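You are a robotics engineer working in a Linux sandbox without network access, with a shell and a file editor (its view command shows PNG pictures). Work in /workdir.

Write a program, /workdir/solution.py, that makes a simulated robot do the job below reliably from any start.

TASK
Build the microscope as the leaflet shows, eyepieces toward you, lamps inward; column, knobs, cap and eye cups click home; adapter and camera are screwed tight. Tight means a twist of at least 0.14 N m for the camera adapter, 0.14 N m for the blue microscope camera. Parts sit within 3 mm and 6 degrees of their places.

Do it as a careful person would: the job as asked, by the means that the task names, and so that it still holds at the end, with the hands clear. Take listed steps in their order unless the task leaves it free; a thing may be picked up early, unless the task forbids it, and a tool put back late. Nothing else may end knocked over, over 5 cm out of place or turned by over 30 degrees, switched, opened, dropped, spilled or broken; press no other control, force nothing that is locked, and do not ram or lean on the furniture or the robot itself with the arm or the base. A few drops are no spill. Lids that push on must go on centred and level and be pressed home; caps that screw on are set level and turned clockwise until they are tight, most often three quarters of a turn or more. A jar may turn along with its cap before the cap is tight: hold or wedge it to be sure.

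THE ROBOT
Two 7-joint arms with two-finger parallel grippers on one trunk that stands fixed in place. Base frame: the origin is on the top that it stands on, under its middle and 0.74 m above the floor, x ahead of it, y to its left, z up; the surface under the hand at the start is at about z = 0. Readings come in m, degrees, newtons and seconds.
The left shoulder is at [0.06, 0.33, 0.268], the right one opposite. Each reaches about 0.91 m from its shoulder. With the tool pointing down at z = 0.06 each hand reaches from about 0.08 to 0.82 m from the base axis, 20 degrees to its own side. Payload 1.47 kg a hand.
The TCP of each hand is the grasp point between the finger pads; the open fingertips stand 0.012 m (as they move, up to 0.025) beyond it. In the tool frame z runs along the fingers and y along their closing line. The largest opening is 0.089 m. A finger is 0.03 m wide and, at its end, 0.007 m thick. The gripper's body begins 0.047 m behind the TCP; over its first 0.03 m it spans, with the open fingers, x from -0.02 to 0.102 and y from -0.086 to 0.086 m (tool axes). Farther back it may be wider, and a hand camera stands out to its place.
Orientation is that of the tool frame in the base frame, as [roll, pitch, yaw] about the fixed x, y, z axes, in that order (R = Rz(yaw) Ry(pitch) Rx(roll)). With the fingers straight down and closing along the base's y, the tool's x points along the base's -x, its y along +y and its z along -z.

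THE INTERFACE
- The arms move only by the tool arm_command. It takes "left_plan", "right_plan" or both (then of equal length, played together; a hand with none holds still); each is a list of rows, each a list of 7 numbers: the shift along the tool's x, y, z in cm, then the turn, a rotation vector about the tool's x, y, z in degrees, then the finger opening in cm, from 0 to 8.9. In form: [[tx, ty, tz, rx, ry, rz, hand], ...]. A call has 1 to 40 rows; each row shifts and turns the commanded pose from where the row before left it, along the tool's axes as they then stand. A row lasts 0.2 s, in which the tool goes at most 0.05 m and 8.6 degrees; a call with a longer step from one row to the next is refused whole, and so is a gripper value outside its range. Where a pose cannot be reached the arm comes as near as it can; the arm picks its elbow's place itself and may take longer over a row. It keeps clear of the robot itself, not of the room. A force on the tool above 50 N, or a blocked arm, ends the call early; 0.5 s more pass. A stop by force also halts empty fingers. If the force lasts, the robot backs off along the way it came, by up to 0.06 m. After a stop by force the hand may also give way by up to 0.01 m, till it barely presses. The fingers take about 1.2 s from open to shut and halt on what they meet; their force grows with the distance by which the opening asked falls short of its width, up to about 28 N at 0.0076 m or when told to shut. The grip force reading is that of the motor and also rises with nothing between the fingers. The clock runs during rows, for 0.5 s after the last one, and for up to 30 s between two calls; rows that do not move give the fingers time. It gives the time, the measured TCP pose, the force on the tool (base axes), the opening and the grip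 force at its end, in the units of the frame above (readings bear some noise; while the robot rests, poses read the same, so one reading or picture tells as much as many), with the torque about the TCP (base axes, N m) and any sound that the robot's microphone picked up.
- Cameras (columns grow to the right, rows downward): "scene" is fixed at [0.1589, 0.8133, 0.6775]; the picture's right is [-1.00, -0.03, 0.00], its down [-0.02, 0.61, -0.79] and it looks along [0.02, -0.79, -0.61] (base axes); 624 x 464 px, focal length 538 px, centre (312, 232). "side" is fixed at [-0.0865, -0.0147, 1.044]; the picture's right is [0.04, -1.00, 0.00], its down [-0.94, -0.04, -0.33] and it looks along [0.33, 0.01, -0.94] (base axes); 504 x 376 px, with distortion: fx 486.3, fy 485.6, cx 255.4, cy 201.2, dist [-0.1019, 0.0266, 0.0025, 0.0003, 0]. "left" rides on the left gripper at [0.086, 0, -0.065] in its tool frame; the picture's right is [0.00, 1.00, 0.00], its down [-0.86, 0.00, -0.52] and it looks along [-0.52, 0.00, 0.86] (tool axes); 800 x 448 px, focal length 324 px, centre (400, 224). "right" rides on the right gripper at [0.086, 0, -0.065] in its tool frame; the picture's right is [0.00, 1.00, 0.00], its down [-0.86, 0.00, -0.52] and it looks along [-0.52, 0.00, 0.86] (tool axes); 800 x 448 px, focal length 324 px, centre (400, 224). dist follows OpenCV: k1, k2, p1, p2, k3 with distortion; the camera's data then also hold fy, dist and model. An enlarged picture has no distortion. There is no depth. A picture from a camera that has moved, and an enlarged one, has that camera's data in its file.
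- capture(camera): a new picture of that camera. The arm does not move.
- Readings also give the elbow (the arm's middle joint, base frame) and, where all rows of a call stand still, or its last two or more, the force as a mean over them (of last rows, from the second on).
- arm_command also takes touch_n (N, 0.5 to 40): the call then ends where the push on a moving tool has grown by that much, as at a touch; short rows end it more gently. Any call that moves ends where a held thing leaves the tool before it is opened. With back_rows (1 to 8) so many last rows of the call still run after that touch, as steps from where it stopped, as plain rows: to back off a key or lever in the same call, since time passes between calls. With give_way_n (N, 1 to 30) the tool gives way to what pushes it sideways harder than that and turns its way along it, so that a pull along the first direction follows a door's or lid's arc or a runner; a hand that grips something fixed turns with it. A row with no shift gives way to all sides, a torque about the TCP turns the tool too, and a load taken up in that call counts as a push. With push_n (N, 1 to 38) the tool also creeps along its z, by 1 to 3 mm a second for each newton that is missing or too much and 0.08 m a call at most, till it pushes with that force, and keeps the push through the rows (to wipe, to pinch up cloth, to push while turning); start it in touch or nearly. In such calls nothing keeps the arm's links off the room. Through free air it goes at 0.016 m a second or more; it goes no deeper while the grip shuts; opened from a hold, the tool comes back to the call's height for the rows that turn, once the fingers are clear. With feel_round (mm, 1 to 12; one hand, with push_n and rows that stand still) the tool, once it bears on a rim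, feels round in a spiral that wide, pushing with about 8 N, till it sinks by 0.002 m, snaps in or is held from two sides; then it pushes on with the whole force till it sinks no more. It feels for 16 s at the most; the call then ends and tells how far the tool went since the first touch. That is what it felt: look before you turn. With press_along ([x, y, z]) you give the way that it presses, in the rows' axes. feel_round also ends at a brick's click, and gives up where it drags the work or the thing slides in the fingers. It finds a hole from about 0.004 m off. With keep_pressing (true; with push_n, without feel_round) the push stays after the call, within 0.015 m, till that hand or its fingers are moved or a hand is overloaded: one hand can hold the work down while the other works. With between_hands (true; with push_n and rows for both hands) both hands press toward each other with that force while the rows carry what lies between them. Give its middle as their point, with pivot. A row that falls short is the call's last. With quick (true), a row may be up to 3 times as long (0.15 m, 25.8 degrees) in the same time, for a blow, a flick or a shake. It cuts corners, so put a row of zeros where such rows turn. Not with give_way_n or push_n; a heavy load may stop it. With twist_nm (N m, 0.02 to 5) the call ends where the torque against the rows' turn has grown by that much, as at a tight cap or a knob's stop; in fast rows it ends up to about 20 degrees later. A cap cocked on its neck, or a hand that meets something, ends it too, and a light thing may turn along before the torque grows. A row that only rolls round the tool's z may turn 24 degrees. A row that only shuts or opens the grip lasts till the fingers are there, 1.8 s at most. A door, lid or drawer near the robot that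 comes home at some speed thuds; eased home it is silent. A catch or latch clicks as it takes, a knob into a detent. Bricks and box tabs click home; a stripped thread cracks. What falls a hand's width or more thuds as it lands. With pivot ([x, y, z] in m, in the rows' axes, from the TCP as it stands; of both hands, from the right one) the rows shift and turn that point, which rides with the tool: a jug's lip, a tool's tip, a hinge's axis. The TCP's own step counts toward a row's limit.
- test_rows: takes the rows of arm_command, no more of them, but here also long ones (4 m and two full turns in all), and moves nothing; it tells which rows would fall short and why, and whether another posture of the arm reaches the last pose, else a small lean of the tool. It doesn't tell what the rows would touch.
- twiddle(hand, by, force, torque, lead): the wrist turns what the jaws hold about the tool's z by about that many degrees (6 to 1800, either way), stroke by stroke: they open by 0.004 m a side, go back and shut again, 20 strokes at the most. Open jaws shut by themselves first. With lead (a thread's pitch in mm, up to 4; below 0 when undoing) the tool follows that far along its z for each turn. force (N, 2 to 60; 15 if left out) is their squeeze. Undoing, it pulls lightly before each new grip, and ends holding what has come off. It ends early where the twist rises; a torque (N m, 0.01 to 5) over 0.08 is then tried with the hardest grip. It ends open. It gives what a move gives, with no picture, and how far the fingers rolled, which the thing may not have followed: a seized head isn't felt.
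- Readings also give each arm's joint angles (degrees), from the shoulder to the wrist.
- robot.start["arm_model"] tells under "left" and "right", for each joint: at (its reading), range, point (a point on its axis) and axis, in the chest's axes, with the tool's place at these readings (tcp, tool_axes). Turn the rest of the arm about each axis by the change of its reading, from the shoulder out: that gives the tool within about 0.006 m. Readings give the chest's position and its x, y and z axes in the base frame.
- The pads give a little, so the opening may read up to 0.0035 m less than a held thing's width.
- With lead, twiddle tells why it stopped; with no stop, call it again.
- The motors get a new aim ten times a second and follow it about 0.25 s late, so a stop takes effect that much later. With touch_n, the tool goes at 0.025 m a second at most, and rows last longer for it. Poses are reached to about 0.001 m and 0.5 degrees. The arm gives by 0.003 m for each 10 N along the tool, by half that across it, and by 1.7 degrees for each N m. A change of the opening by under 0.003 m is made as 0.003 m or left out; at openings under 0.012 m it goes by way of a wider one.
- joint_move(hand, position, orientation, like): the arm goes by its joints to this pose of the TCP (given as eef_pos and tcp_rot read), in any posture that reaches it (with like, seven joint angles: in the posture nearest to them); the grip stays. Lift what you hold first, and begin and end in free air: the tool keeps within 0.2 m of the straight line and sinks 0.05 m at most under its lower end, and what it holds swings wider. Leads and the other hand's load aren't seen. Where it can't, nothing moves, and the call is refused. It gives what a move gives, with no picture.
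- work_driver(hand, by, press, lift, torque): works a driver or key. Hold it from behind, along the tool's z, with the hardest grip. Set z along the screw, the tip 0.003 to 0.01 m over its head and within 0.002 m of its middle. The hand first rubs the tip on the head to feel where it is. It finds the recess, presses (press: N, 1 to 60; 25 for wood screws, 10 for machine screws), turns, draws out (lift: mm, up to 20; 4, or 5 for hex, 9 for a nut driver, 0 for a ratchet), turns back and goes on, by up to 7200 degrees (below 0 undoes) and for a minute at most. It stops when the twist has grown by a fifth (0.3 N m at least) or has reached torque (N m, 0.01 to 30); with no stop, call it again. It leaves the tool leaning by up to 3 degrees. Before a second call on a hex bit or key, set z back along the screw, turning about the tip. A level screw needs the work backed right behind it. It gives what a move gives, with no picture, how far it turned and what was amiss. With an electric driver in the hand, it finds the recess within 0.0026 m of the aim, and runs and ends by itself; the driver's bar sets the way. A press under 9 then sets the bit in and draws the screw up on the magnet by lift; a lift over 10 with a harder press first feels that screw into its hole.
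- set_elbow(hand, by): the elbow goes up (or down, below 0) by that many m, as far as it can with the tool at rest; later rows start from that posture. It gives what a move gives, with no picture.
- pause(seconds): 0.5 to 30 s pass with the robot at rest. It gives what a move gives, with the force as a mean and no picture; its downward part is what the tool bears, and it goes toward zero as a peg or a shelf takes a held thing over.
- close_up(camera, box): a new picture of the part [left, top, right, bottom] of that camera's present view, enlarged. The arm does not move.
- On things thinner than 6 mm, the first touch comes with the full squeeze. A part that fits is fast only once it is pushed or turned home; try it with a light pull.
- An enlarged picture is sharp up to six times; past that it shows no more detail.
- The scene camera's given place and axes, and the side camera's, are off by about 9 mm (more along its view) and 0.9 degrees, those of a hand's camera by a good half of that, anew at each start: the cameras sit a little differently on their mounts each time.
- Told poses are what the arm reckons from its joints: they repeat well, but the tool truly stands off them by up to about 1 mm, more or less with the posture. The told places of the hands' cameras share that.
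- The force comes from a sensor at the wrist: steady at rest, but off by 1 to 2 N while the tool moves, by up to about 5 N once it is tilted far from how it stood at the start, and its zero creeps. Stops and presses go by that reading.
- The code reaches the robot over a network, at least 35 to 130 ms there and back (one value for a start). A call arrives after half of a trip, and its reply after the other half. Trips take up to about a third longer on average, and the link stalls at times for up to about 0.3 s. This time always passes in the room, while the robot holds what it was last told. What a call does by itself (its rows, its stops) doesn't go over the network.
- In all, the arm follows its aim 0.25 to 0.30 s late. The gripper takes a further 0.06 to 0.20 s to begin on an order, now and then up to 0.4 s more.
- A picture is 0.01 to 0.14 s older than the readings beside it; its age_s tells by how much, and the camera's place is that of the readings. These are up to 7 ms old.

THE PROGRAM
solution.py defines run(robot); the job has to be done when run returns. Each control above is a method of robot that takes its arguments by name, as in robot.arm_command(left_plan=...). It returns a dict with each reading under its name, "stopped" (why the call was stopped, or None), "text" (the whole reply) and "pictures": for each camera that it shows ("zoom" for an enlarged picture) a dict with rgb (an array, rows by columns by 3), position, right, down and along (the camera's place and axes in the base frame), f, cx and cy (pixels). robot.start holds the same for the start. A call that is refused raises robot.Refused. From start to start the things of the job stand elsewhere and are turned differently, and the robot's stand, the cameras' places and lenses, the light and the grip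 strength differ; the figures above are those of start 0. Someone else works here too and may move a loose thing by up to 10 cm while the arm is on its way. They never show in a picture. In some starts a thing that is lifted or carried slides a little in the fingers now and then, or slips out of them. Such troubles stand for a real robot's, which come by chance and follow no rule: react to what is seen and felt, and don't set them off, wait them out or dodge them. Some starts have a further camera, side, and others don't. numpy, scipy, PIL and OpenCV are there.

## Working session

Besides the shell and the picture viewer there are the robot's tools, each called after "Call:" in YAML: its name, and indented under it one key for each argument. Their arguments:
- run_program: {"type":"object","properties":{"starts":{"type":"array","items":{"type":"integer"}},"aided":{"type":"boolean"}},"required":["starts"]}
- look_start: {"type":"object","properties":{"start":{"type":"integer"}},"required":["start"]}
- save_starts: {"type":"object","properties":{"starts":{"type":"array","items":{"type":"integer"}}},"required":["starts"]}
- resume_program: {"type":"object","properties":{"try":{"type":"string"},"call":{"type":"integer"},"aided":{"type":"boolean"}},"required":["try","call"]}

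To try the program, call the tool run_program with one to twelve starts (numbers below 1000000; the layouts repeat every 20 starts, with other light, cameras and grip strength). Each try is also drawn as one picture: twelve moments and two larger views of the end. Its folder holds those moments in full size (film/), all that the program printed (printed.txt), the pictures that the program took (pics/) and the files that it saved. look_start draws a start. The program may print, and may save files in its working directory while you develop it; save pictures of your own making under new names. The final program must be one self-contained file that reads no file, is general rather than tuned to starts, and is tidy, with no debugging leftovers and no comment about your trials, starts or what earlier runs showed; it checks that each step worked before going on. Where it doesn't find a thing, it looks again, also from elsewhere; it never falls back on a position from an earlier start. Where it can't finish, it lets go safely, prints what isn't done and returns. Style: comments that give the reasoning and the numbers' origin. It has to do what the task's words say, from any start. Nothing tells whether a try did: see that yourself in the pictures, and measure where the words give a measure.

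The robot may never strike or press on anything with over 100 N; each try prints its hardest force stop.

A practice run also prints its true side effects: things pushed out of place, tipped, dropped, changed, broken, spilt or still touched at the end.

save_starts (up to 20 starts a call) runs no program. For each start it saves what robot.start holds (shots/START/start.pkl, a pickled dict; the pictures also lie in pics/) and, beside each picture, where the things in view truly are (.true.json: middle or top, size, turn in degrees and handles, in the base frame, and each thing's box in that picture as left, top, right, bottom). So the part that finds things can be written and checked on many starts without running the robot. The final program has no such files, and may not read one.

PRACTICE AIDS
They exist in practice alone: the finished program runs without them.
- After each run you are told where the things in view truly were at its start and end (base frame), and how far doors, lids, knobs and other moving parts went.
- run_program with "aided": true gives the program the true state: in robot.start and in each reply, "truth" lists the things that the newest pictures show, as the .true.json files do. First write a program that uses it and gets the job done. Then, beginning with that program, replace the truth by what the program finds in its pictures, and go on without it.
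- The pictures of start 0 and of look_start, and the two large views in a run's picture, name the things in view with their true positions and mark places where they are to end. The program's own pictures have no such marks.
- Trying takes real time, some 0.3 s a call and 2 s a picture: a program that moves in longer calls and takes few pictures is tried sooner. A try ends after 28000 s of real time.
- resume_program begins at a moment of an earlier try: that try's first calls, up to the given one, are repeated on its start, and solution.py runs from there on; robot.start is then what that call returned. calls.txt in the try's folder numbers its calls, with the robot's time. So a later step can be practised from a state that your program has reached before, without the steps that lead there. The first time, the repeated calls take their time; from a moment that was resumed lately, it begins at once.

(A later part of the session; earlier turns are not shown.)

```bash
cd /workdir; ls; ls src dev runs; cat dev/b.sh; cat src/p1_frames.py src/p2_shapes.py
```

```text
__pycache__
dev
pics
runs
shots
solution.py
src
start0
tmp_list.py
dev:
a.txt
b.sh
b.txt
e1.py
k2.py
k3.py
k4.py
k5.py
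k6.py
k7.py
kin.py
lib0.py
m1.py
m2.py
m3.py
m4.py
m5.py
m6.py
m7.py
m8.py
meas.py
mont.py
off.py
t.py
t1.py
x0.py
x1.py
x2.py
x3.py

runs:
002_start1
003_start0
004_start0
005_start0
006_start0
007_start0
008_start0
009_start0
010_start0
011_start0
012_start0
013_start0
014_start0
014_start14
014_start17
014_start3
014_start6
014_start9
015_start0
015_start1
015_start14
015_start18
015_start3
015_start8

src:
p1_frames.py
p2_shapes.py
p3_kit.py
p4_arm.py
p5_vision.py
cd /workdir; cat src/p1_frames.py src/p2_shapes.py src/p3_kit.py src/p4_arm.py dev/x0.py dev/x2.py dev/x3.py dev/x1.py > solution.py; python3 -m py_compile solution.py; date
import cv2
import numpy as np
from scipy.spatial.transform import Rotation

# ----------------------------------------------------------------------------------------
# Frames. Lengths are in mm and angles in degrees throughout; a pose is a 4 x 4 matrix.
# ----------------------------------------------------------------------------------------


def shift(x=0.0, y=0.0, z=0.0):
    pose = np.eye(4)
    pose[:3, 3] = x, y, z
    return pose


def turn(x=0.0, y=0.0, z=0.0):
    """The turn by this rotation vector."""
    pose = np.eye(4)
    pose[:3, :3] = cv2.Rodrigues(np.radians([x, y, z]))[0]
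    return pose


def twist(six):
    """A shift followed by a turn, from their six numbers."""
    pose = turn(*six[3:])
    pose[:3, 3] = six[:3]
    return pose


def untwist(pose):
    return np.r_[pose[:3, 3], Rotation.from_matrix(pose[:3, :3]).as_rotvec(degrees=True)]


def inv(pose):
    return np.linalg.inv(pose)


def apply(pose, points):
    return np.asarray(points, float) @ pose[:3, :3].T + pose[:3, 3]


def norm(vectors):
    return np.linalg.norm(vectors, axis=-1)


def heading(pose):
    return np.degrees(np.arctan2(pose[1, 0], pose[0, 0]))


def lean(pose):
    """How far the pose's z stands from the vertical."""
    return np.degrees(np.arccos(np.clip(pose[2, 2], -1, 1)))


def wrap(angle, period=360.0):
    return (angle + period / 2) % period - period / 2


def facing_down(yaw=0.0):
    """The tool with its fingers straight down and its camera on the side that yaw points to."""
    return turn(z=yaw) @ turn(x=180)


class Failure(Exception):
    """A step didn't work. The message says what was seen or felt."""


# ----------------------------------------------------------------------------------------
# Shapes. One description of each thing serves to find it in pictures, to tell what it
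# hides, and to keep the hand clear of it.
# ----------------------------------------------------------------------------------------

DARK, PALE, BLUE, GOLD, SHINY = range(5)   # a shiny thing has no colour of its own


def line(start, end, spacing):
    """Points along a line, short of its corners, each with the line's direction."""
    start, way = np.array(start, float), np.subtract(end, start)
    count = int(norm(way) / spacing) + 2
    share = 0.06 + 0.88 * (np.arange(count) + 0.5) / count
    return np.hstack([start + share[:, None] * way, np.tile(way / norm(way), (count, 1))])


def circle(radius, z, spacing):
    angle = np.linspace(0, 2 * np.pi, int(2 * np.pi * radius / spacing) + 6, endpoint=False)
    cos, sin, zero = np.cos(angle), np.sin(angle), np.zeros(len(angle))
    return np.c_[radius * cos, radius * sin, zero + z, -sin, cos, zero]


class Shape:
    """A piece of a thing, placed at `at` in the thing's frame. Without a tone it's only an
    obstacle; with `edges` off it has edges too round or too buried to measure by."""
    solid = True

    def __init__(self, tone=None, at=np.eye(4), edges=True):
        self.tone, self.at, self.back = tone, at, inv(at)
        self.edges = edges and tone is not None


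class Box(Shape):
    def __init__(self, x, y, z, *tone, **options):
        """Each size is (from, to), or one number for a width about zero."""
        super().__init__(*tone, **options)
        self.low, self.high = np.array([(-s / 2, s / 2) if np.isscalar(s) else s for s in (x, y, z)], float).T

    def outline(self, eye, spacing):
        lines = []
        for axis in range(3):
            for sides in ((0, 0, 0), (0, 0, 1), (0, 1, 0), (0, 1, 1)):
                start = np.where(np.roll(sides, axis), self.high, self.low)
                end = np.where(np.arange(3) == axis, self.high, start)
                lines.append(line(start, end, spacing))
        return np.vstack(lines)

    def skin(self, spacing):
        ticks = [np.linspace(a, b, int((b - a) / spacing) + 2) for a, b in zip(self.low, self.high)]
        grid = np.stack(np.meshgrid(*ticks), -1).reshape(-1, 3)
        return grid[((grid == self.low) | (grid == self.high)).any(1)]

    def crosses(self, eye, rays, inset):
        rays = np.where(np.abs(rays) < 1e-9, 1e-9, rays)
        a, b = (self.low + inset - eye) / rays, (self.high - inset - eye) / rays
        enter, leave = np.minimum(a, b).max(1), np.maximum(a, b).min(1)
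        return (enter < leave) & (enter < 1) & (leave > 0)

    def distance(self, points):
        beyond = np.maximum(self.low - points, points - self.high)
        return norm(np.maximum(beyond, 0)) + np.minimum(beyond.max(1), 0)


class Round(Shape):
    def __init__(self, radius, z, *tone, **options):
        """A cylinder about z, or a cone where radius is a pair."""
        super().__init__(*tone, **options)
        self.radii, self.z = np.broadcast_to(np.array(radius, float), 2), np.array(z, float)

    def radius(self, z):
        return self.radii[0] + (self.radii[1] - self.radii[0]) * (z - self.z[0]) / (self.z[1] - self.z[0])

    def outline(self, eye, spacing):
        lines = [circle(r, z, spacing) for r, z in zip(self.radii, self.z)]
        graze = self.radius(eye[2]) / max(norm(eye[:2]), 1e-9)
        if abs(graze) < 1:   # the two lines along which the view grazes the wall
            for angle in np.arctan2(eye[1], eye[0]) + np.array([1, -1]) * np.arccos(graze):
                ends = np.c_[self.radii * np.cos(angle), self.radii * np.sin(angle), self.z]
                lines.append(line(*ends, spacing))
        return np.vstack(lines)

    def skin(self, spacing):
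        rings = [(self.radius(z), z) for z in np.linspace(*self.z, int(np.ptp(self.z) / spacing) + 2)]
        rings += [(r, z) for edge, z in zip(self.radii, self.z) for r in np.arange(spacing / 2, edge, spacing)]
        return np.vstack([circle(r, z, spacing)[:, :3] for r, z in rings])

    def crosses(self, eye, rays, inset):
        rays = np.where(np.abs(rays) < 1e-9, 1e-9, rays)
        a, b = (self.z[0] + inset - eye[2]) / rays[:, 2], (self.z[1] - inset - eye[2]) / rays[:, 2]
        enter, leave = np.clip(np.minimum(a, b), 0, 1), np.clip(np.maximum(a, b), 0, 1)
        nearest = np.clip(-(rays[:, :2] @ eye[:2]) / (rays[:, :2] ** 2).sum(1), enter, leave)
        points = eye + np.stack([enter, nearest, leave])[..., None] * rays
        return (enter < leave) & (norm(points[..., :2]) < self.radius(points[..., 2]) - inset).any(0)

    def distance(self, points):
        z = points[:, 2]
        beyond = np.c_[norm(points[:, :2]) - self.radius(np.clip(z, *self.z)),
                       np.maximum(self.z[0] - z, z - self.z[1])]
        return norm(np.maximum(beyond, 0)) + np.minimum(beyond.max(1), 0)


class Rim(Shape):
    """An edge on a face, such as a hole's mouth: round (a radius) or square (two widths)."""
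    solid = False

    def __init__(self, size, z, at=np.eye(4)):
        super().__init__(SHINY, at)
        self.size, self.z = size, z

    def outline(self, eye, spacing):
        if np.isscalar(self.size):
            return circle(self.size, self.z, spacing)
        corners = np.c_[np.array([(1, 1), (-1, 1), (-1, -1), (1, -1)]) * self.size / 2, np.full(4, self.z)]
        return np.vstack([line(corners[i - 1], corners[i], spacing) for i in range(4)])


class Stroke(Shape):
    """A single straight edge."""
    solid = False

    def __init__(self, start, end):
        super().__init__(SHINY)
        self.ends = start, end

    def outline(self, eye, spacing):
        return line(*self.ends, spacing)


class Model:
    """Shapes that belong together. All points are given in the model's own frame."""

    def __init__(self, *shapes):
        self.shapes = shapes
        self.solids = [shape for shape in shapes if shape.solid]
        if self.solids:
            skin = self.skin(8)
            self.middle = (skin.min(0) + skin.max(0)) / 2
            self.radius = norm(skin - self.middle).max()

    def skin(self, spacing):
        return np.vstack([apply(shape.at, shape.skin(spacing)) for shape in self.solids])

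    def hides(self, eye, points, inset=0.25):
        """Which points it hides. The inset keeps its own edges in view; below zero it widens."""
        hidden = np.zeros(len(points), bool)
        for shape in self.solids:
            hidden |= shape.crosses(apply(shape.back, eye), (points - eye) @ shape.at[:3, :3], inset)
        return hidden

    def outline(self, eye, spacing):
        """The edges seen from eye: points, and their directions."""
        points, ways = [], []
        for shape in self.shapes:
            if shape.edges:
                edge = shape.outline(apply(shape.back, eye), spacing)
                points.append(apply(shape.at, edge[:, :3]))
                ways.append(edge[:, 3:] @ shape.at[:3, :3].T)
        points, ways = np.vstack(points), np.vstack(ways)
        seen = ~self.hides(eye, points)
        return points[seen], ways[seen]

    def distance(self, points):
        return np.min([shape.distance(apply(shape.back, points)) for shape in self.solids], axis=0)


def clearance(points, bodies, least=20.0):
    """The least distance from these points to any of these (model, pose) pairs, up to `least`."""
    for model, pose in bodies:
        local = apply(inv(pose), points)
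        near = local[norm(local - model.middle) < model.radius + least]
        if len(near):
            least = min(least, model.distance(near).min())
    return least


# ----------------------------------------------------------------------------------------
# The gripper, in the tool frame. Sizes are from the robot's data and from close-ups.
# ----------------------------------------------------------------------------------------

WIDE_OPEN = 88.9
PAD = 15.5   # half a finger's width
# The hand's camera as it is told: right along the tool's y, looking 31 degrees off its z.
MOUNT = shift(86.2, 0, -65) @ turn(y=-31.16) @ turn(z=90)


def tool_behind(picture):
    """The tool's pose, from where a hand camera's picture is told to have been taken."""
    camera = shift(*(1000 * np.array(picture["position"])))
    camera[:3, :3] = Rotation.from_matrix(np.c_[picture["right"], picture["down"], picture["along"]]).as_matrix()
    return camera @ inv(MOUNT)


def fingertip(opening):
    """How far the tips stand beyond the TCP. Each finger swings on a link 55 mm long, which
    stands 35.5 mm outward and 42 mm forward when the hand is wide open."""
    return 10.4 + np.sqrt(55 ** 2 - (35.465 - (WIDE_OPEN - opening) / 2) ** 2) - 42.04


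def fingers(opening):
    tip, pad = fingertip(opening), opening / 2
    return Model(*[Box(2 * PAD, (pad, pad + thick), (tip - back, tip - front), at=turn(z=side))
                   for side in (0, 180) for thick, front, back in ((7, 0, 17), (14, 17, 50))])


def palm(opening):
    """All of the hand that lies behind its fingers."""
    links = [Box(36, (max(opening / 2 - 5, 0), opening / 2 + 41), (-95, fingertip(opening) - 50), at=turn(z=side))
             for side in (0, 180)]
    return Model(*links,
                 Box(40, 110, (-77, -47)), Box(76, 110, (-200, -77)), Box((-56, -20), 44, (-125, -79)),
                 Box((66, 104), 44, (-95, -54)), Box((38, 80), 16, (-130, -80)))   # camera and its rod
```

```bash
cd /workdir; cat src/p3_kit.py src/p5_vision.py
```

```text
# ----------------------------------------------------------------------------------------
# The kit. Sizes were measured from close-ups; how the parts go together is the leaflet's.
# A part's frame has its origin under its axis, z up and x as the built microscope's,
# whose x runs from the stage to the column.
# ----------------------------------------------------------------------------------------

TRAY = 4.0   # the trays' thickness


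class Grasp:
    """A way to take a part: the tool's pose in the part's frame, and the width between the pads."""

    def __init__(self, yaw, width, tips, pad_x, tilt):
        # A leaning finger is raised till its lower corner is where its tip would be.
        tips += PAD * abs(np.sin(np.radians(tilt)))
        self.tool = shift(z=tips) @ facing_down(yaw) @ shift(pad_x) @ turn(y=tilt) @ shift(z=-fingertip(width))
        self.width, self.lean = width, abs(tilt)


def grasps(yaws, width, tips, pad_x=0, leans=(0,)):
    """The fingertips go down to the height `tips`, and stand pad_x toward the camera's side."""
    return [Grasp(yaw, width, tips, pad_x, tilt) for yaw in yaws for tilt in leans]


class Kind:
    def __init__(self, name, shapes, grasps=(), repeat=360, stand=0.0, holder=(), sunk=0, way=(0, 0, 1)):
        self.name, self.model, self.grasps = name, Model(*shapes), grasps
        self.repeat = repeat                    # it is the same again after this turn; 0 if round
        self.stand = stand                      # its origin's height over the tray
        self.on_tray = Model(*shapes, *holder)
        self.holder = Model(*holder) if holder else None
        self.sunk = sunk                        # how deep it stands in its holder
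        self.way = np.array(way, float)         # the way out of its seat

    def turns(self):
        return range(0, 360, self.repeat or 30)


ANY_WAY = range(0, 360, 30)
LEANS = (0, 10, -10, 18, -18)

BASE = Kind("base", [
    Box((-90, 140), 170, (-24, 0), PALE, edges=False),
    Round(34, (0, 4), edges=False), Rim(34, 4), Rim(34, 0), Rim(29.3, 0), Rim(29.3, 2.8),
    Box(36.6, 46.6, (0, 26), DARK, at=shift(113)),
    *[Box(24.5, 18.5, (0, 18), DARK, at=shift(-6, y)) for y in (68, -68)],
    *[Round(7, (0, 10), SHINY, at=shift(38, y)) for y in (34, -34)]])

PLATE = Kind("stage plate", [Round(29, (0, 10), DARK)], grasps(ANY_WAY, 58, 5), repeat=0)

CLIP = Kind("stage clip", [
    Round(3, (0, 8), SHINY), Round(6.5, (8, 25), SHINY), Box((-30, -5), 7, (9.3, 10.3), SHINY)],
    grasps(ANY_WAY, 13, 12, leans=LEANS), stand=2, holder=[Round(7, (-2, 8))], sunk=8)

COLUMN = Kind("column", [Box(20, 30, (0, 178), SHINY)], grasps((0, 180), 30, 138), repeat=180,
              holder=[Box(30, 40, (0, 24))], sunk=26)

SPACER = Kind("height spacer", [Box(34, 44, (0, 42), DARK), Rim((23, 33), 42)],
              grasps((0, 180), 44, 20, 15, [-26, -32]) + grasps((90, 270), 34, 20, 20, [-26, -32]), repeat=180)

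ARM = Kind("focus arm", [
    Box(40, 54, (0, 44), PALE), Rim((22.6, 32.6), 44), Box((-42, -20), 54, (0, 44), PALE),
    Box((-83, -42), 30, (19, 38), PALE), Round(32, (19, 38), PALE, at=shift(-113)), Rim(25.2, 38, shift(-113))],
    grasps([180], 54, 22, 35))

CAP = Kind("column cap", [Box(28, 38, (0, 14), DARK)], grasps((0, 180), 38, 2.5) + grasps((90, 270), 28, 2.5), repeat=180)

# A knob's origin is the middle of its inner face, and its pin points along -x.
KNOB = Kind("focus knob", [Round(17, (0, 17.5), DARK, at=turn(y=90)), Round(2.5, (-10.5, 0), SHINY, at=turn(y=90))],
            grasps([0], 34, -6, PAD + 1.5), stand=17, holder=[Box((0, 17), 30, (-17, -9))], sunk=10, way=(1, 0, 0))

# A lamp shines along -x.
LAMP_HEAD = shift(1.5, 0, 77.2) @ turn(y=53)
LAMP = Kind("spot lamp", [
    Box(12, 18, (0, 36), DARK), Round(3.8, (36, 68), DARK),
    Round(10, (-26, -6), DARK, at=LAMP_HEAD), Round((10, 5.9), (-6, 0), DARK, at=LAMP_HEAD)],
    grasps([0], 20, 52, -6), holder=[Box(18.6, 26.8, (0, 19.6))], sunk=20)

OBJECTIVE = Kind("objective lens", [Round(24, (0, 42), DARK), Round(29, (42, 52), DARK), Rim(21, 52)],
                 grasps(ANY_WAY, 58, 43.5), repeat=0)

TUBES = [shift(-50.4, y, 91.3) @ turn(y=-35) for y in (30, -30)]   # their mouths
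PORT = shift(21, 0, 84)
HEAD = Kind("microscope head", [
    Round(20, (0, 21), DARK), Box((-26.2, 38.4), 55.4, (23.3, 73.5), PALE),
    Round(12.5, (-10.5, 0), DARK, at=PORT), Round(8.8, (0, 5.7), SHINY, at=PORT),
    *[shape for at in TUBES for shape in (Round(15.2, (-23, 0), DARK, at=at), Rim(13, 0, at),
                                          Round(16.7, (-48.6, -23), PALE, at=at))]],
    grasps([0], 55.4, 40, 17), stand=2, holder=[Round(29.7, (-2, 20.6))], sunk=22)

ADAPTER = Kind("camera adapter", [Round(15, (0, 26), SHINY), Round(9, (26, 32), GOLD)],
               grasps(ANY_WAY, 30, 6), repeat=0)

CAMERA = Kind("microscope camera", [Round(15, (0, 8), SHINY), Box(41, 41, (8, 42), BLUE)],
              grasps((0, 90, 180, 270), 41, 16), repeat=90)

EYEPIECE = Kind("eyepiece", [Round(11.6, (0, 21), SHINY), Round(15, (21, 42), DARK), Round(12, (42, 49), DARK)],
                grasps(ANY_WAY, 30, 24), repeat=0, stand=1, holder=[Round(17, (-1, 21))], sunk=22)

CUP = Kind("eye cup", [Round(16, (0, 6), DARK), Round(18, (6, 18), DARK), Rim(15, 18)],
           grasps(ANY_WAY, 36, 3), repeat=0)


# ----------------------------------------------------------------------------------------
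# Pictures. A thing is measured by laying its model's edges on those in the picture.
# ----------------------------------------------------------------------------------------


class Shot:
    """A picture from a hand's camera, and how the hand stood when it was taken."""

    def __init__(self, picture, hand):
        self.hand, self.width, self.tool = hand, hand.width, tool_behind(picture)
        self.focal = picture["f"]
        self.centre = np.array([picture["cx"], picture["cy"]]) - 0.5
        # In logarithms an edge is as strong in shadow as in light; the 20 quiets the grain in black.
        self.image = cv2.GaussianBlur(np.log(picture["rgb"].astype(np.float32) + 20), (0, 0), 0.8)
        self.size = np.array(self.image.shape[1::-1])

    @property
    def camera(self):
        return self.tool @ self.hand.mount

    def pixels(self, points):
        """Where points given in the camera's frame appear."""
        return points[..., :2] / np.maximum(points[..., 2:], 1) * self.focal + self.centre

    def shows(self, pixels):
        return ((pixels > 4) & (pixels < self.size - 5)).all(-1)

    def outline(self, model, pose, others=(), spacing=1.5):
        """The edge points of the model that this picture should show, with their directions.
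        The pose is in the camera's frame; others are (model, pose) pairs that may hide them."""
        points, ways = model.outline(inv(pose)[:3, 3], spacing)
        seen = self.shows(self.pixels(apply(pose, points)))
        for other, place in [*others, (fingers(self.width), self.tool)]:
            back = inv(place) @ self.camera
            seen[seen] = ~other.hides(back[:3, 3], apply(back @ pose, points[seen]), -0.7)
        return points[seen], ways[seen]

    def normals(self, pose, points, ways):
        along = self.pixels(apply(pose, points + 0.1 * ways)) - self.pixels(apply(pose, points))
        return along[:, ::-1] * (-1, 1) / (norm(along)[:, None] + 1e-12)

    def edges_near(self, pixels, normals, reach):
        """Looks across each expected edge, up to reach pixels each way. Gives how far off the
        likeliest edge lies, and its strength, which is zero where there is none."""
        reach = max(2, int(reach))
        offsets = np.arange(-reach - 2, reach + 3)
        profile = 0
        for slide in (-3, -1.5, 0, 1.5, 3):   # a mean along the edge, against the grain
            spots = (pixels + slide * normals[:, ::-1] * (1, -1))[:, None] + offsets[:, None] * normals[:, None]
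            profile += cv2.remap(self.image, spots.astype(np.float32), None, cv2.INTER_LINEAR,
                                 borderMode=cv2.BORDER_REPLICATE) / 5
        slope = norm(profile[:, 2:] - profile[:, :-2])
        before, here, after, offsets = slope[:, :-2], slope[:, 1:-1], slope[:, 2:], offsets[2:-2]
        peaks = (here >= before) & (here >= after) & (here > 0.07)   # grain stays under 0.07
        merit = peaks * np.minimum(here, 0.5) * np.exp(-(offsets / reach) ** 2)
        best = np.arange(len(pixels)), merit.argmax(1)
        fine = 0.5 * (before - after)[best] / np.minimum((before - 2 * here + after)[best], -1e-6)
        return offsets[best[1]] + np.clip(fine, -0.5, 0.5), peaks[best] * np.minimum(here[best] / 0.4, 1)


def fit(views, spread, reaches):
    """Finds the numbers that lay models' edges on those of pictures.

    Each view is (shot, model, place, others); place(numbers) is the model's pose in the
    camera's frame. The numbers are expected within spread of zero, and the edges within each
    of the reaches (mm) in turn. Gives the numbers and the share of the edges that were met."""
    spread = np.array(spread, float)
    numbers, met = np.zeros(len(spread)), []
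    for reach in reaches:
        matches, met = [], []
        for shot, model, place, others in views:
            pose = place(numbers)
            points, ways = shot.outline(model, pose, others)
            if len(points) > 5:
                seen = apply(pose, points)
                scale = shot.focal / np.median(seen[:, 2])   # pixels to a mm
                pixels, normals = shot.pixels(seen), shot.normals(pose, points, ways)
                offsets, strength = shot.edges_near(pixels, normals, reach * scale)
                matches.append((shot, place, points, pixels + offsets[:, None] * normals, normals / scale, strength))
                met.append((strength > 0) & (np.abs(offsets) < max(0.4 * scale, 1)))
        if not matches:
            return numbers, 0.0

        def misses(trial):
            return np.concatenate([((shot.pixels(apply(place(trial), points)) - found) * normals).sum(1)
                                   for shot, place, points, found, normals, _ in matches])

        # Points on one edge err alike, so a view counts as some 20 readings, each good to 0.15 mm.
        trust = np.concatenate([match[-1] * min(1, 20 / (match[-1].sum() + 1)) for match in matches]) / 0.15 ** 2
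        miss = misses(numbers)
        rates = np.array([misses(numbers + 0.01 * unit) - miss for unit in np.eye(len(spread))]).T / 0.01
        step = np.zeros(len(spread))
        for _ in range(12):
            weighted = rates.T * trust / (1 + ((miss + rates @ step) / (reach / 4)) ** 2)
            step = -np.linalg.solve(weighted @ rates + np.diag(spread ** -2), weighted @ miss + numbers / spread ** 2)
        numbers = numbers + step
    return numbers, np.concatenate(met).mean()


def refine(model, pose, shots, spread, others=(), reaches=(3, 2, 1, 0.5, 0.5)):
    """A thing's pose by these shots, and the share of its edges that were met. The spread is
    six numbers in its own frame: how far it may be shifted, and turned about its middle."""
    def moved(numbers):
        return pose @ shift(*model.middle) @ twist(numbers) @ shift(*-model.middle)

    views = [(shot, model, lambda numbers, back=inv(shot.camera): back @ moved(numbers), others) for shot in shots]
    numbers, met = fit(views, spread, reaches)
    return moved(numbers), met
```

```bash
cd /workdir; cat src/p4_arm.py; cat dev/x2.py
```

```text
# ----------------------------------------------------------------------------------------
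# The arms.
# ----------------------------------------------------------------------------------------

GIVE_ALONG, GIVE_ACROSS = 0.3, 0.15   # mm for each newton on the tool, from the robot's data


class Kinematics:
    """One arm's chain, from the robot's own arm model. It serves to choose postures: left to
    itself the arm lets its elbow drift outward, and nothing keeps that off the walls."""

    def __init__(self, model, chest):
        self.zero = np.array(model["at"], float)
        self.range = np.array(model["range"], float)
        self.points = apply(chest, 1000 * np.array(model["point"]))
        axes = np.array(model["axis"], float) @ chest[:3, :3].T
        self.axes = axes / norm(axes)[:, None]
        tool = shift(*(1000 * np.array(model["tcp"])))
        tool[:3, :3] = Rotation.from_matrix(np.array(model["tool_axes"]).T).as_matrix()
        self.tool = chest @ tool
        self.shoulder = self.points[0]
        self.side = np.sign(self.shoulder[1])
        self.neighbour = np.full((1, 3), np.inf)   # the other arm's bones, as it is parked

    def forward(self, joints):
        """The tool's pose, and a point and the direction of each joint's axis."""
        pose, points, axes = np.eye(4), [], []
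        for point, axis, angle in zip(self.points, self.axes, joints - self.zero):
            points.append(apply(pose, point))
            axes.append(pose[:3, :3] @ axis)
            step = turn(*(axis * angle))
            step[:3, 3] = point - step[:3, :3] @ point
            pose = pose @ step
        return pose @ self.tool, np.array(points), np.array(axes)

    def solve(self, goal, seed):
        """Joint angles for this pose, with the upper arm's roll kept as in seed; or None."""
        joints, free = np.array(seed, float), [0, 1, 3, 4, 5, 6]
        for _ in range(40):
            pose, points, axes = self.forward(joints)
            # A radian counts like 200 mm, about the hand's length.
            error = np.r_[goal[:3, 3] - pose[:3, 3], 200 * np.radians(untwist(goal @ inv(pose))[3:])]
            if norm(error) < 0.2:
                joints = np.where(self.range[:, 0] < -170, wrap(joints), joints)
                inside = (joints > self.range[:, 0] + 1) & (joints < self.range[:, 1] - 1)
                return joints if inside.all() else None
            rates = np.vstack([np.cross(axes, pose[:3, 3] - points).T, 200 * axes.T])[:, free]
            step = np.degrees(np.linalg.solve(rates.T @ rates + 25 * np.eye(6), rates.T @ error))
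            joints[free] += step * min(1, 25 / np.abs(step).max())
        return None

    def bones(self, joints):
        """Points along the middle of the arm, from its foot to the hand's palm."""
        pose, points, _ = self.forward(joints)
        corners = [self.shoulder * (1, 1, 0), *points[[1, 3, 5, 6]], apply(pose, (0, 0, -60))]
        return np.vstack([np.linspace(a, b, 8) for a, b in zip(corners, corners[1:])])

    def strain(self, joints):
        """How ill a posture suits: joints near their ends, links (some 130 mm thick) near the
        other arm, the elbow near the post between the arms or out toward the wall on the right."""
        room = np.minimum(joints - self.range[:, 0], self.range[:, 1] - joints)
        elbow = self.forward(joints)[1][3]
        too_near = [190 - norm(self.bones(joints)[:, None] - self.neighbour).min(), 200 - norm(elbow[:2]),
                    self.shoulder[1] - elbow[1] if self.side < 0 else 0]
        return (4 * np.sum(np.clip(1 - room / 25, 0, None) ** 2) + np.sum((np.clip(too_near, 0, None) / 15) ** 2)
                + (joints[2] / 60) ** 2)

    def posture(self, goals):
        """The best posture that reaches all of these poses one after the other:
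        (its strain, the joint angles at each), or None."""
        reach = goals[0][:2, 3] - self.shoulder[:2]
        bearing = np.degrees(np.arctan2(reach[1], reach[0])) * self.axes[0, 2]
        best = None
        for roll in (0, -20, 20, -40, 40):
            joints = np.array([bearing - roll, -10, roll, 130, 0, 55, 0.0])
            pose, _, axes = self.forward(joints)
            joints[6] = wrap(heading(goals[0]) - heading(pose)) * np.sign(axes[6, 2])
            found = []
            for goal in goals:
                joints = self.solve(goal, joints)
                if joints is None or joints[5] < 5:   # the wrist stays bent the usual way
                    break
                found.append(joints)
            else:
                if np.abs(np.diff(found + found[-1:], axis=0)).max() < 90:
                    strain = max(self.strain(joints) for joints in found)
                    if best is None or strain < best[0]:
                        best = strain, found
        return best


class Link:
    """The robot and its latest readings."""

    def __init__(self, robot):
        self.robot, self.readings = robot, dict(robot.start)

    def call(self, control, **arguments):
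        try:
            reply = getattr(self.robot, control)(**arguments)
        except self.robot.Refused as refusal:
            raise Failure(f"{control} was refused: {refusal}") from None
        self.readings.update(reply)
        return reply


class Hand:
    def __init__(self, link, name):
        self.link, self.name = link, name
        chest = shift(*(1000 * np.array(link.readings["chest position"])))
        chest[:3, :3] = np.array(link.readings["chest axes"]).T
        self.chain = Kinematics(link.readings["arm_model"][name], chest)
        picture = link.readings["pictures"][name]
        self.focal, self.half = picture["f"], np.array([picture["cx"], picture["cy"]])
        self.opening = WIDE_OPEN     # what the fingers were last told
        self.mount = MOUNT           # its camera in the tool frame, till that is measured
        self.offsets = [np.zeros(3)]   # by how much its readings stood off its camera's

    def reading(self, key):
        return np.array(self.link.readings[f"{self.name}_{key}"], float)

    @property
    def pose(self):
        pose = shift(*(1000 * self.reading("eef_pos") - np.median(self.offsets[-9:], axis=0)))
        pose[:3, :3] = Rotation.from_euler("xyz", self.reading("tcp_rot"), degrees=True).as_matrix()
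        return pose

    @property
    def width(self):
        return 1000 * float(self.reading("gripper_width"))

    @property
    def force(self):
        return self.reading("contact_force")

    def send(self, steps, **options):
        """Plays steps (six numbers each, in the tool's axes) and returns the last reply."""
        rows = [[*map(float, np.r_[step[:3] / 10, step[3:]]), self.opening / 10] for step in np.array(steps, float)]
        for first in range(0, len(rows), 40):
            reply = self.link.call("arm_command", **{f"{self.name}_plan": rows[first:first + 40]}, **options)
            if reply["stopped"]:
                break
        return reply

    def rest(self, rows=3, **options):
        return self.send(np.zeros((rows, 6)), **options)

    def move(self, *goals, stride=30.0, **options):
        """Goes along straight lines through these poses. The steps count from the measured
        pose, so the arm's steady lag behind its aim drops out."""
        steps, pose = [], self.pose
        for goal in goals:
            way = untwist(inv(pose) @ goal)
            count = int(max(norm(way[:3]) / stride, norm(way[3:5]) / 6, norm(way[3:]) / 8)) + 1
            along = [pose @ twist(way * i / count) for i in range(count + 1)]
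            steps += [untwist(inv(a) @ b) for a, b in zip(along, along[1:])]
            pose = goal
        return self.send(steps + [np.zeros(6)] * 2, **options)

    def reach(self, *goals, within=0.4, stride=30.0):
        """A move through free air that has to arrive."""
        for _ in range(2):
            reply = self.move(*goals, stride=stride)
            miss = untwist(inv(goals[-1]) @ self.pose)
            if reply["stopped"] or norm(miss[:3]) > 8 or norm(miss[3:]) > 4:
                raise Failure(f"the {self.name} hand fell {norm(miss[:3]):.0f} mm short ({reply['stopped']})")
            if norm(miss[:3]) < within and norm(miss[3:]) < 0.5 + within:
                break
            goals = goals[-1:]

    def swing(self, goal, joints):
        angles = Rotation.from_matrix(goal[:3, :3]).as_euler("xyz", degrees=True)
        reply = self.link.call("joint_move", hand=self.name, position=(goal[:3, 3] / 1000).tolist(),
                               orientation=angles.tolist(), like=joints.tolist())
        if reply["stopped"]:
            raise Failure(f"the {self.name} arm was stopped on its way ({reply['stopped']})")

    def grip(self, opening):
        self.opening = float(np.clip(opening, 0, WIDE_OPEN))
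        return self.rest(1)

    def look(self, points=None):
        """A picture; where points are given, one enlarged to the part that holds them."""
        if points is None:
            picture = self.link.call("capture", camera=self.name)["pictures"][self.name]
        else:
            seen = apply(inv(self.pose @ self.mount), points)
            pixels = np.clip(seen[:, :2] / np.maximum(seen[:, 2:], 1) * self.focal, -self.half, self.half)
            low, high = pixels.min(0), pixels.max(0)
            half = self.half * np.clip(((high - low) / self.half).max() / 2 + 0.05, 1 / 6, 1)   # sharp up to 6 times
            middle = self.half + np.clip((low + high) / 2, half - self.half, self.half - half)
            box = [int(round(side)) for side in (*(middle - half), *(middle + half))]
            picture = self.link.call("close_up", camera=self.name, box=box)["pictures"]["zoom"]
        shot = Shot(picture, self)
        self.offsets.append(1000 * self.reading("eef_pos") - shot.tool[:3, 3])
        return shot
class Thing:
    def __init__(s,kind,pose): s.kind,s.pose,s.placed=kind,pose,False; s.home=pose
def bodies(things,but=None):
    o=[(t.kind.model,t.pose) for t in things if t is not but]+[(t.kind.holder,t.home) for t in things if t.kind.holder]
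    return o+FIXED
FIXED=[(Model(Box((0,100),1400,(0,300),at=turn(y=30))),shift(460))]+[(Model(Round(75,(0,330))),shift(60,y)) for y in(330,-330)]+[(Model(Round(60,(0,700))),shift(-10))]
def plan(hands,things,thing,seat,depth,pre=14,verbose=True):
    k=thing.kind; B=bodies(things,thing)
    sk={}
    for w in {g.width for g in k.grasps}:
        fo=np.vstack([fingers(w+pre).skin(5),fingers(w).skin(5)]); po=palm(w+pre).skin(10); sk[w]=np.vstack([fo,po]),po
    def room(T,own,w):
        pts,po=sk[w]
        return min(min(clearance(apply(shift(z=z)@T,pts),B) for z in(0,40)),clearance(apply(T,po),[(k.model,own)]),apply(T,po)[:,2].min()-TRAY)
    def cost(c): return max(0,(10-c)/3)**2+(50 if c<0 else 0)
    opts=[]; cache={}
    def key(T): return tuple(np.round(T[:3].ravel(),1)+0.0)
    def rc(T,own,w):
        kk=key(T)
        if kk not in cache: cache[kk]=room(T,own,w)
        return cache[kk]
    for g in k.grasps:
        G=thing.pose@g.tool; tilt=g.lean
        for a in k.turns():
            Q=seat@turn(z=a); S=Q@g.tool; c1,c2=rc(G,thing.pose,g.width),rc(S,Q,g.width)
            opts.append((cost(c1)+cost(c2)+(tilt/10)**2+(wrap(heading(G)-heading(S))/180)**2*.3,g,G,Q,S,c1,c2,tilt))
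    opts.sort(key=lambda o:o[0]); best=None; ik={}
    def pst(h,T,d):
        kk=(h.name,key(T))
        if kk not in ik: ik[kk]=h.chain.posture([shift(*d)@T,T])
        return ik[kk]
    for c,g,G,Q,S,c1,c2,tilt in opts:
        if best and c>=best[0]: break
        for h in hands:
            a=pst(h,G,(0,0,100)); b=a and pst(h,S,Q[:3,:3]@k.way*(depth+30))
            if b:
                tot=c+a[0]+b[0]+(0.3 if h.chain.side*G[1,3]<0 else 0)
                if not best or tot<best[0]: best=(tot,h,g,Q,c1,c2,tilt,a,b,G,S)
    if verbose: print(k.name,'->',best[1].name,'cost %.2f clear %.1f %.1f lean %d yaw %.0f %.0f'%(best[0],best[4],best[5],best[6],heading(best[9]),heading(best[10])),best[7][1][1].round(0),best[8][1][1].round(0))
    return best[1],best[2],best[3]
def start0():
    T=lambda k,x,y,yaw=0: Thing(k,shift(x,y,4+k.stand)@turn(z=yaw))
    base=Thing(BASE,shift(260,90,24)); M=base.pose
    A=M@shift(113,0,68); Hd=A@shift(-113,0,38+10-21)
    E=[Hd@t@shift(z=-21) for t in TUBES]
    steps=[('plate',T(PLATE,199,269),M,4,0),('clip1',T(CLIP,215,335),M@shift(38,-34,2)@turn(z=-35),8,0),('clip2',T(CLIP,215,390),M@shift(38,34,2)@turn(z=35),8,0),
     ('column',T(COLUMN,370,402),M@shift(113,0,0),26,1),('spacer',T(SPACER,272,239,-1),M@shift(113,0,26),152,0),('arm',T(ARM,403.7,314),A,110,0),
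     ('knobA',T(KNOB,190,-78,90),A@shift(-29.6,27,22.3)@turn(z=90),10.5,1),('knobB',T(KNOB,256,-61.5,-90),A@shift(-29.6,-27,22.3)@turn(z=-90),10.5,1),
     ('cap',T(CAP,348,223,7),M@shift(113,0,170),8,1),('lamp1',T(LAMP,272,-148,90),M@shift(-6,68,0)@turn(z=90),18,0),('lamp2',T(LAMP,272,-214,90),M@shift(-6,-68,0)@turn(z=-90),18,0),
     ('obj',T(OBJECTIVE,381,-56),A@shift(-113,0,38-42),42,0),('head',T(HEAD,391,-178),Hd,21,0),
     ('adapter',T(ADAPTER,315,-82),Hd@PORT,6,0),('camera',T(CAMERA,338,-263),Hd@PORT@shift(z=26),6,0),
     ('eye1',T(EYEPIECE,198,-148),E[0],21,0),('eye2',T(EYEPIECE,198,-214),E[1],21,0),('cup1',T(CUP,209,-272.5),E[0]@shift(z=42),7,1),('cup2',T(CUP,265.5,-287.3),E[1]@shift(z=42),7,1)]
    return base,steps
```

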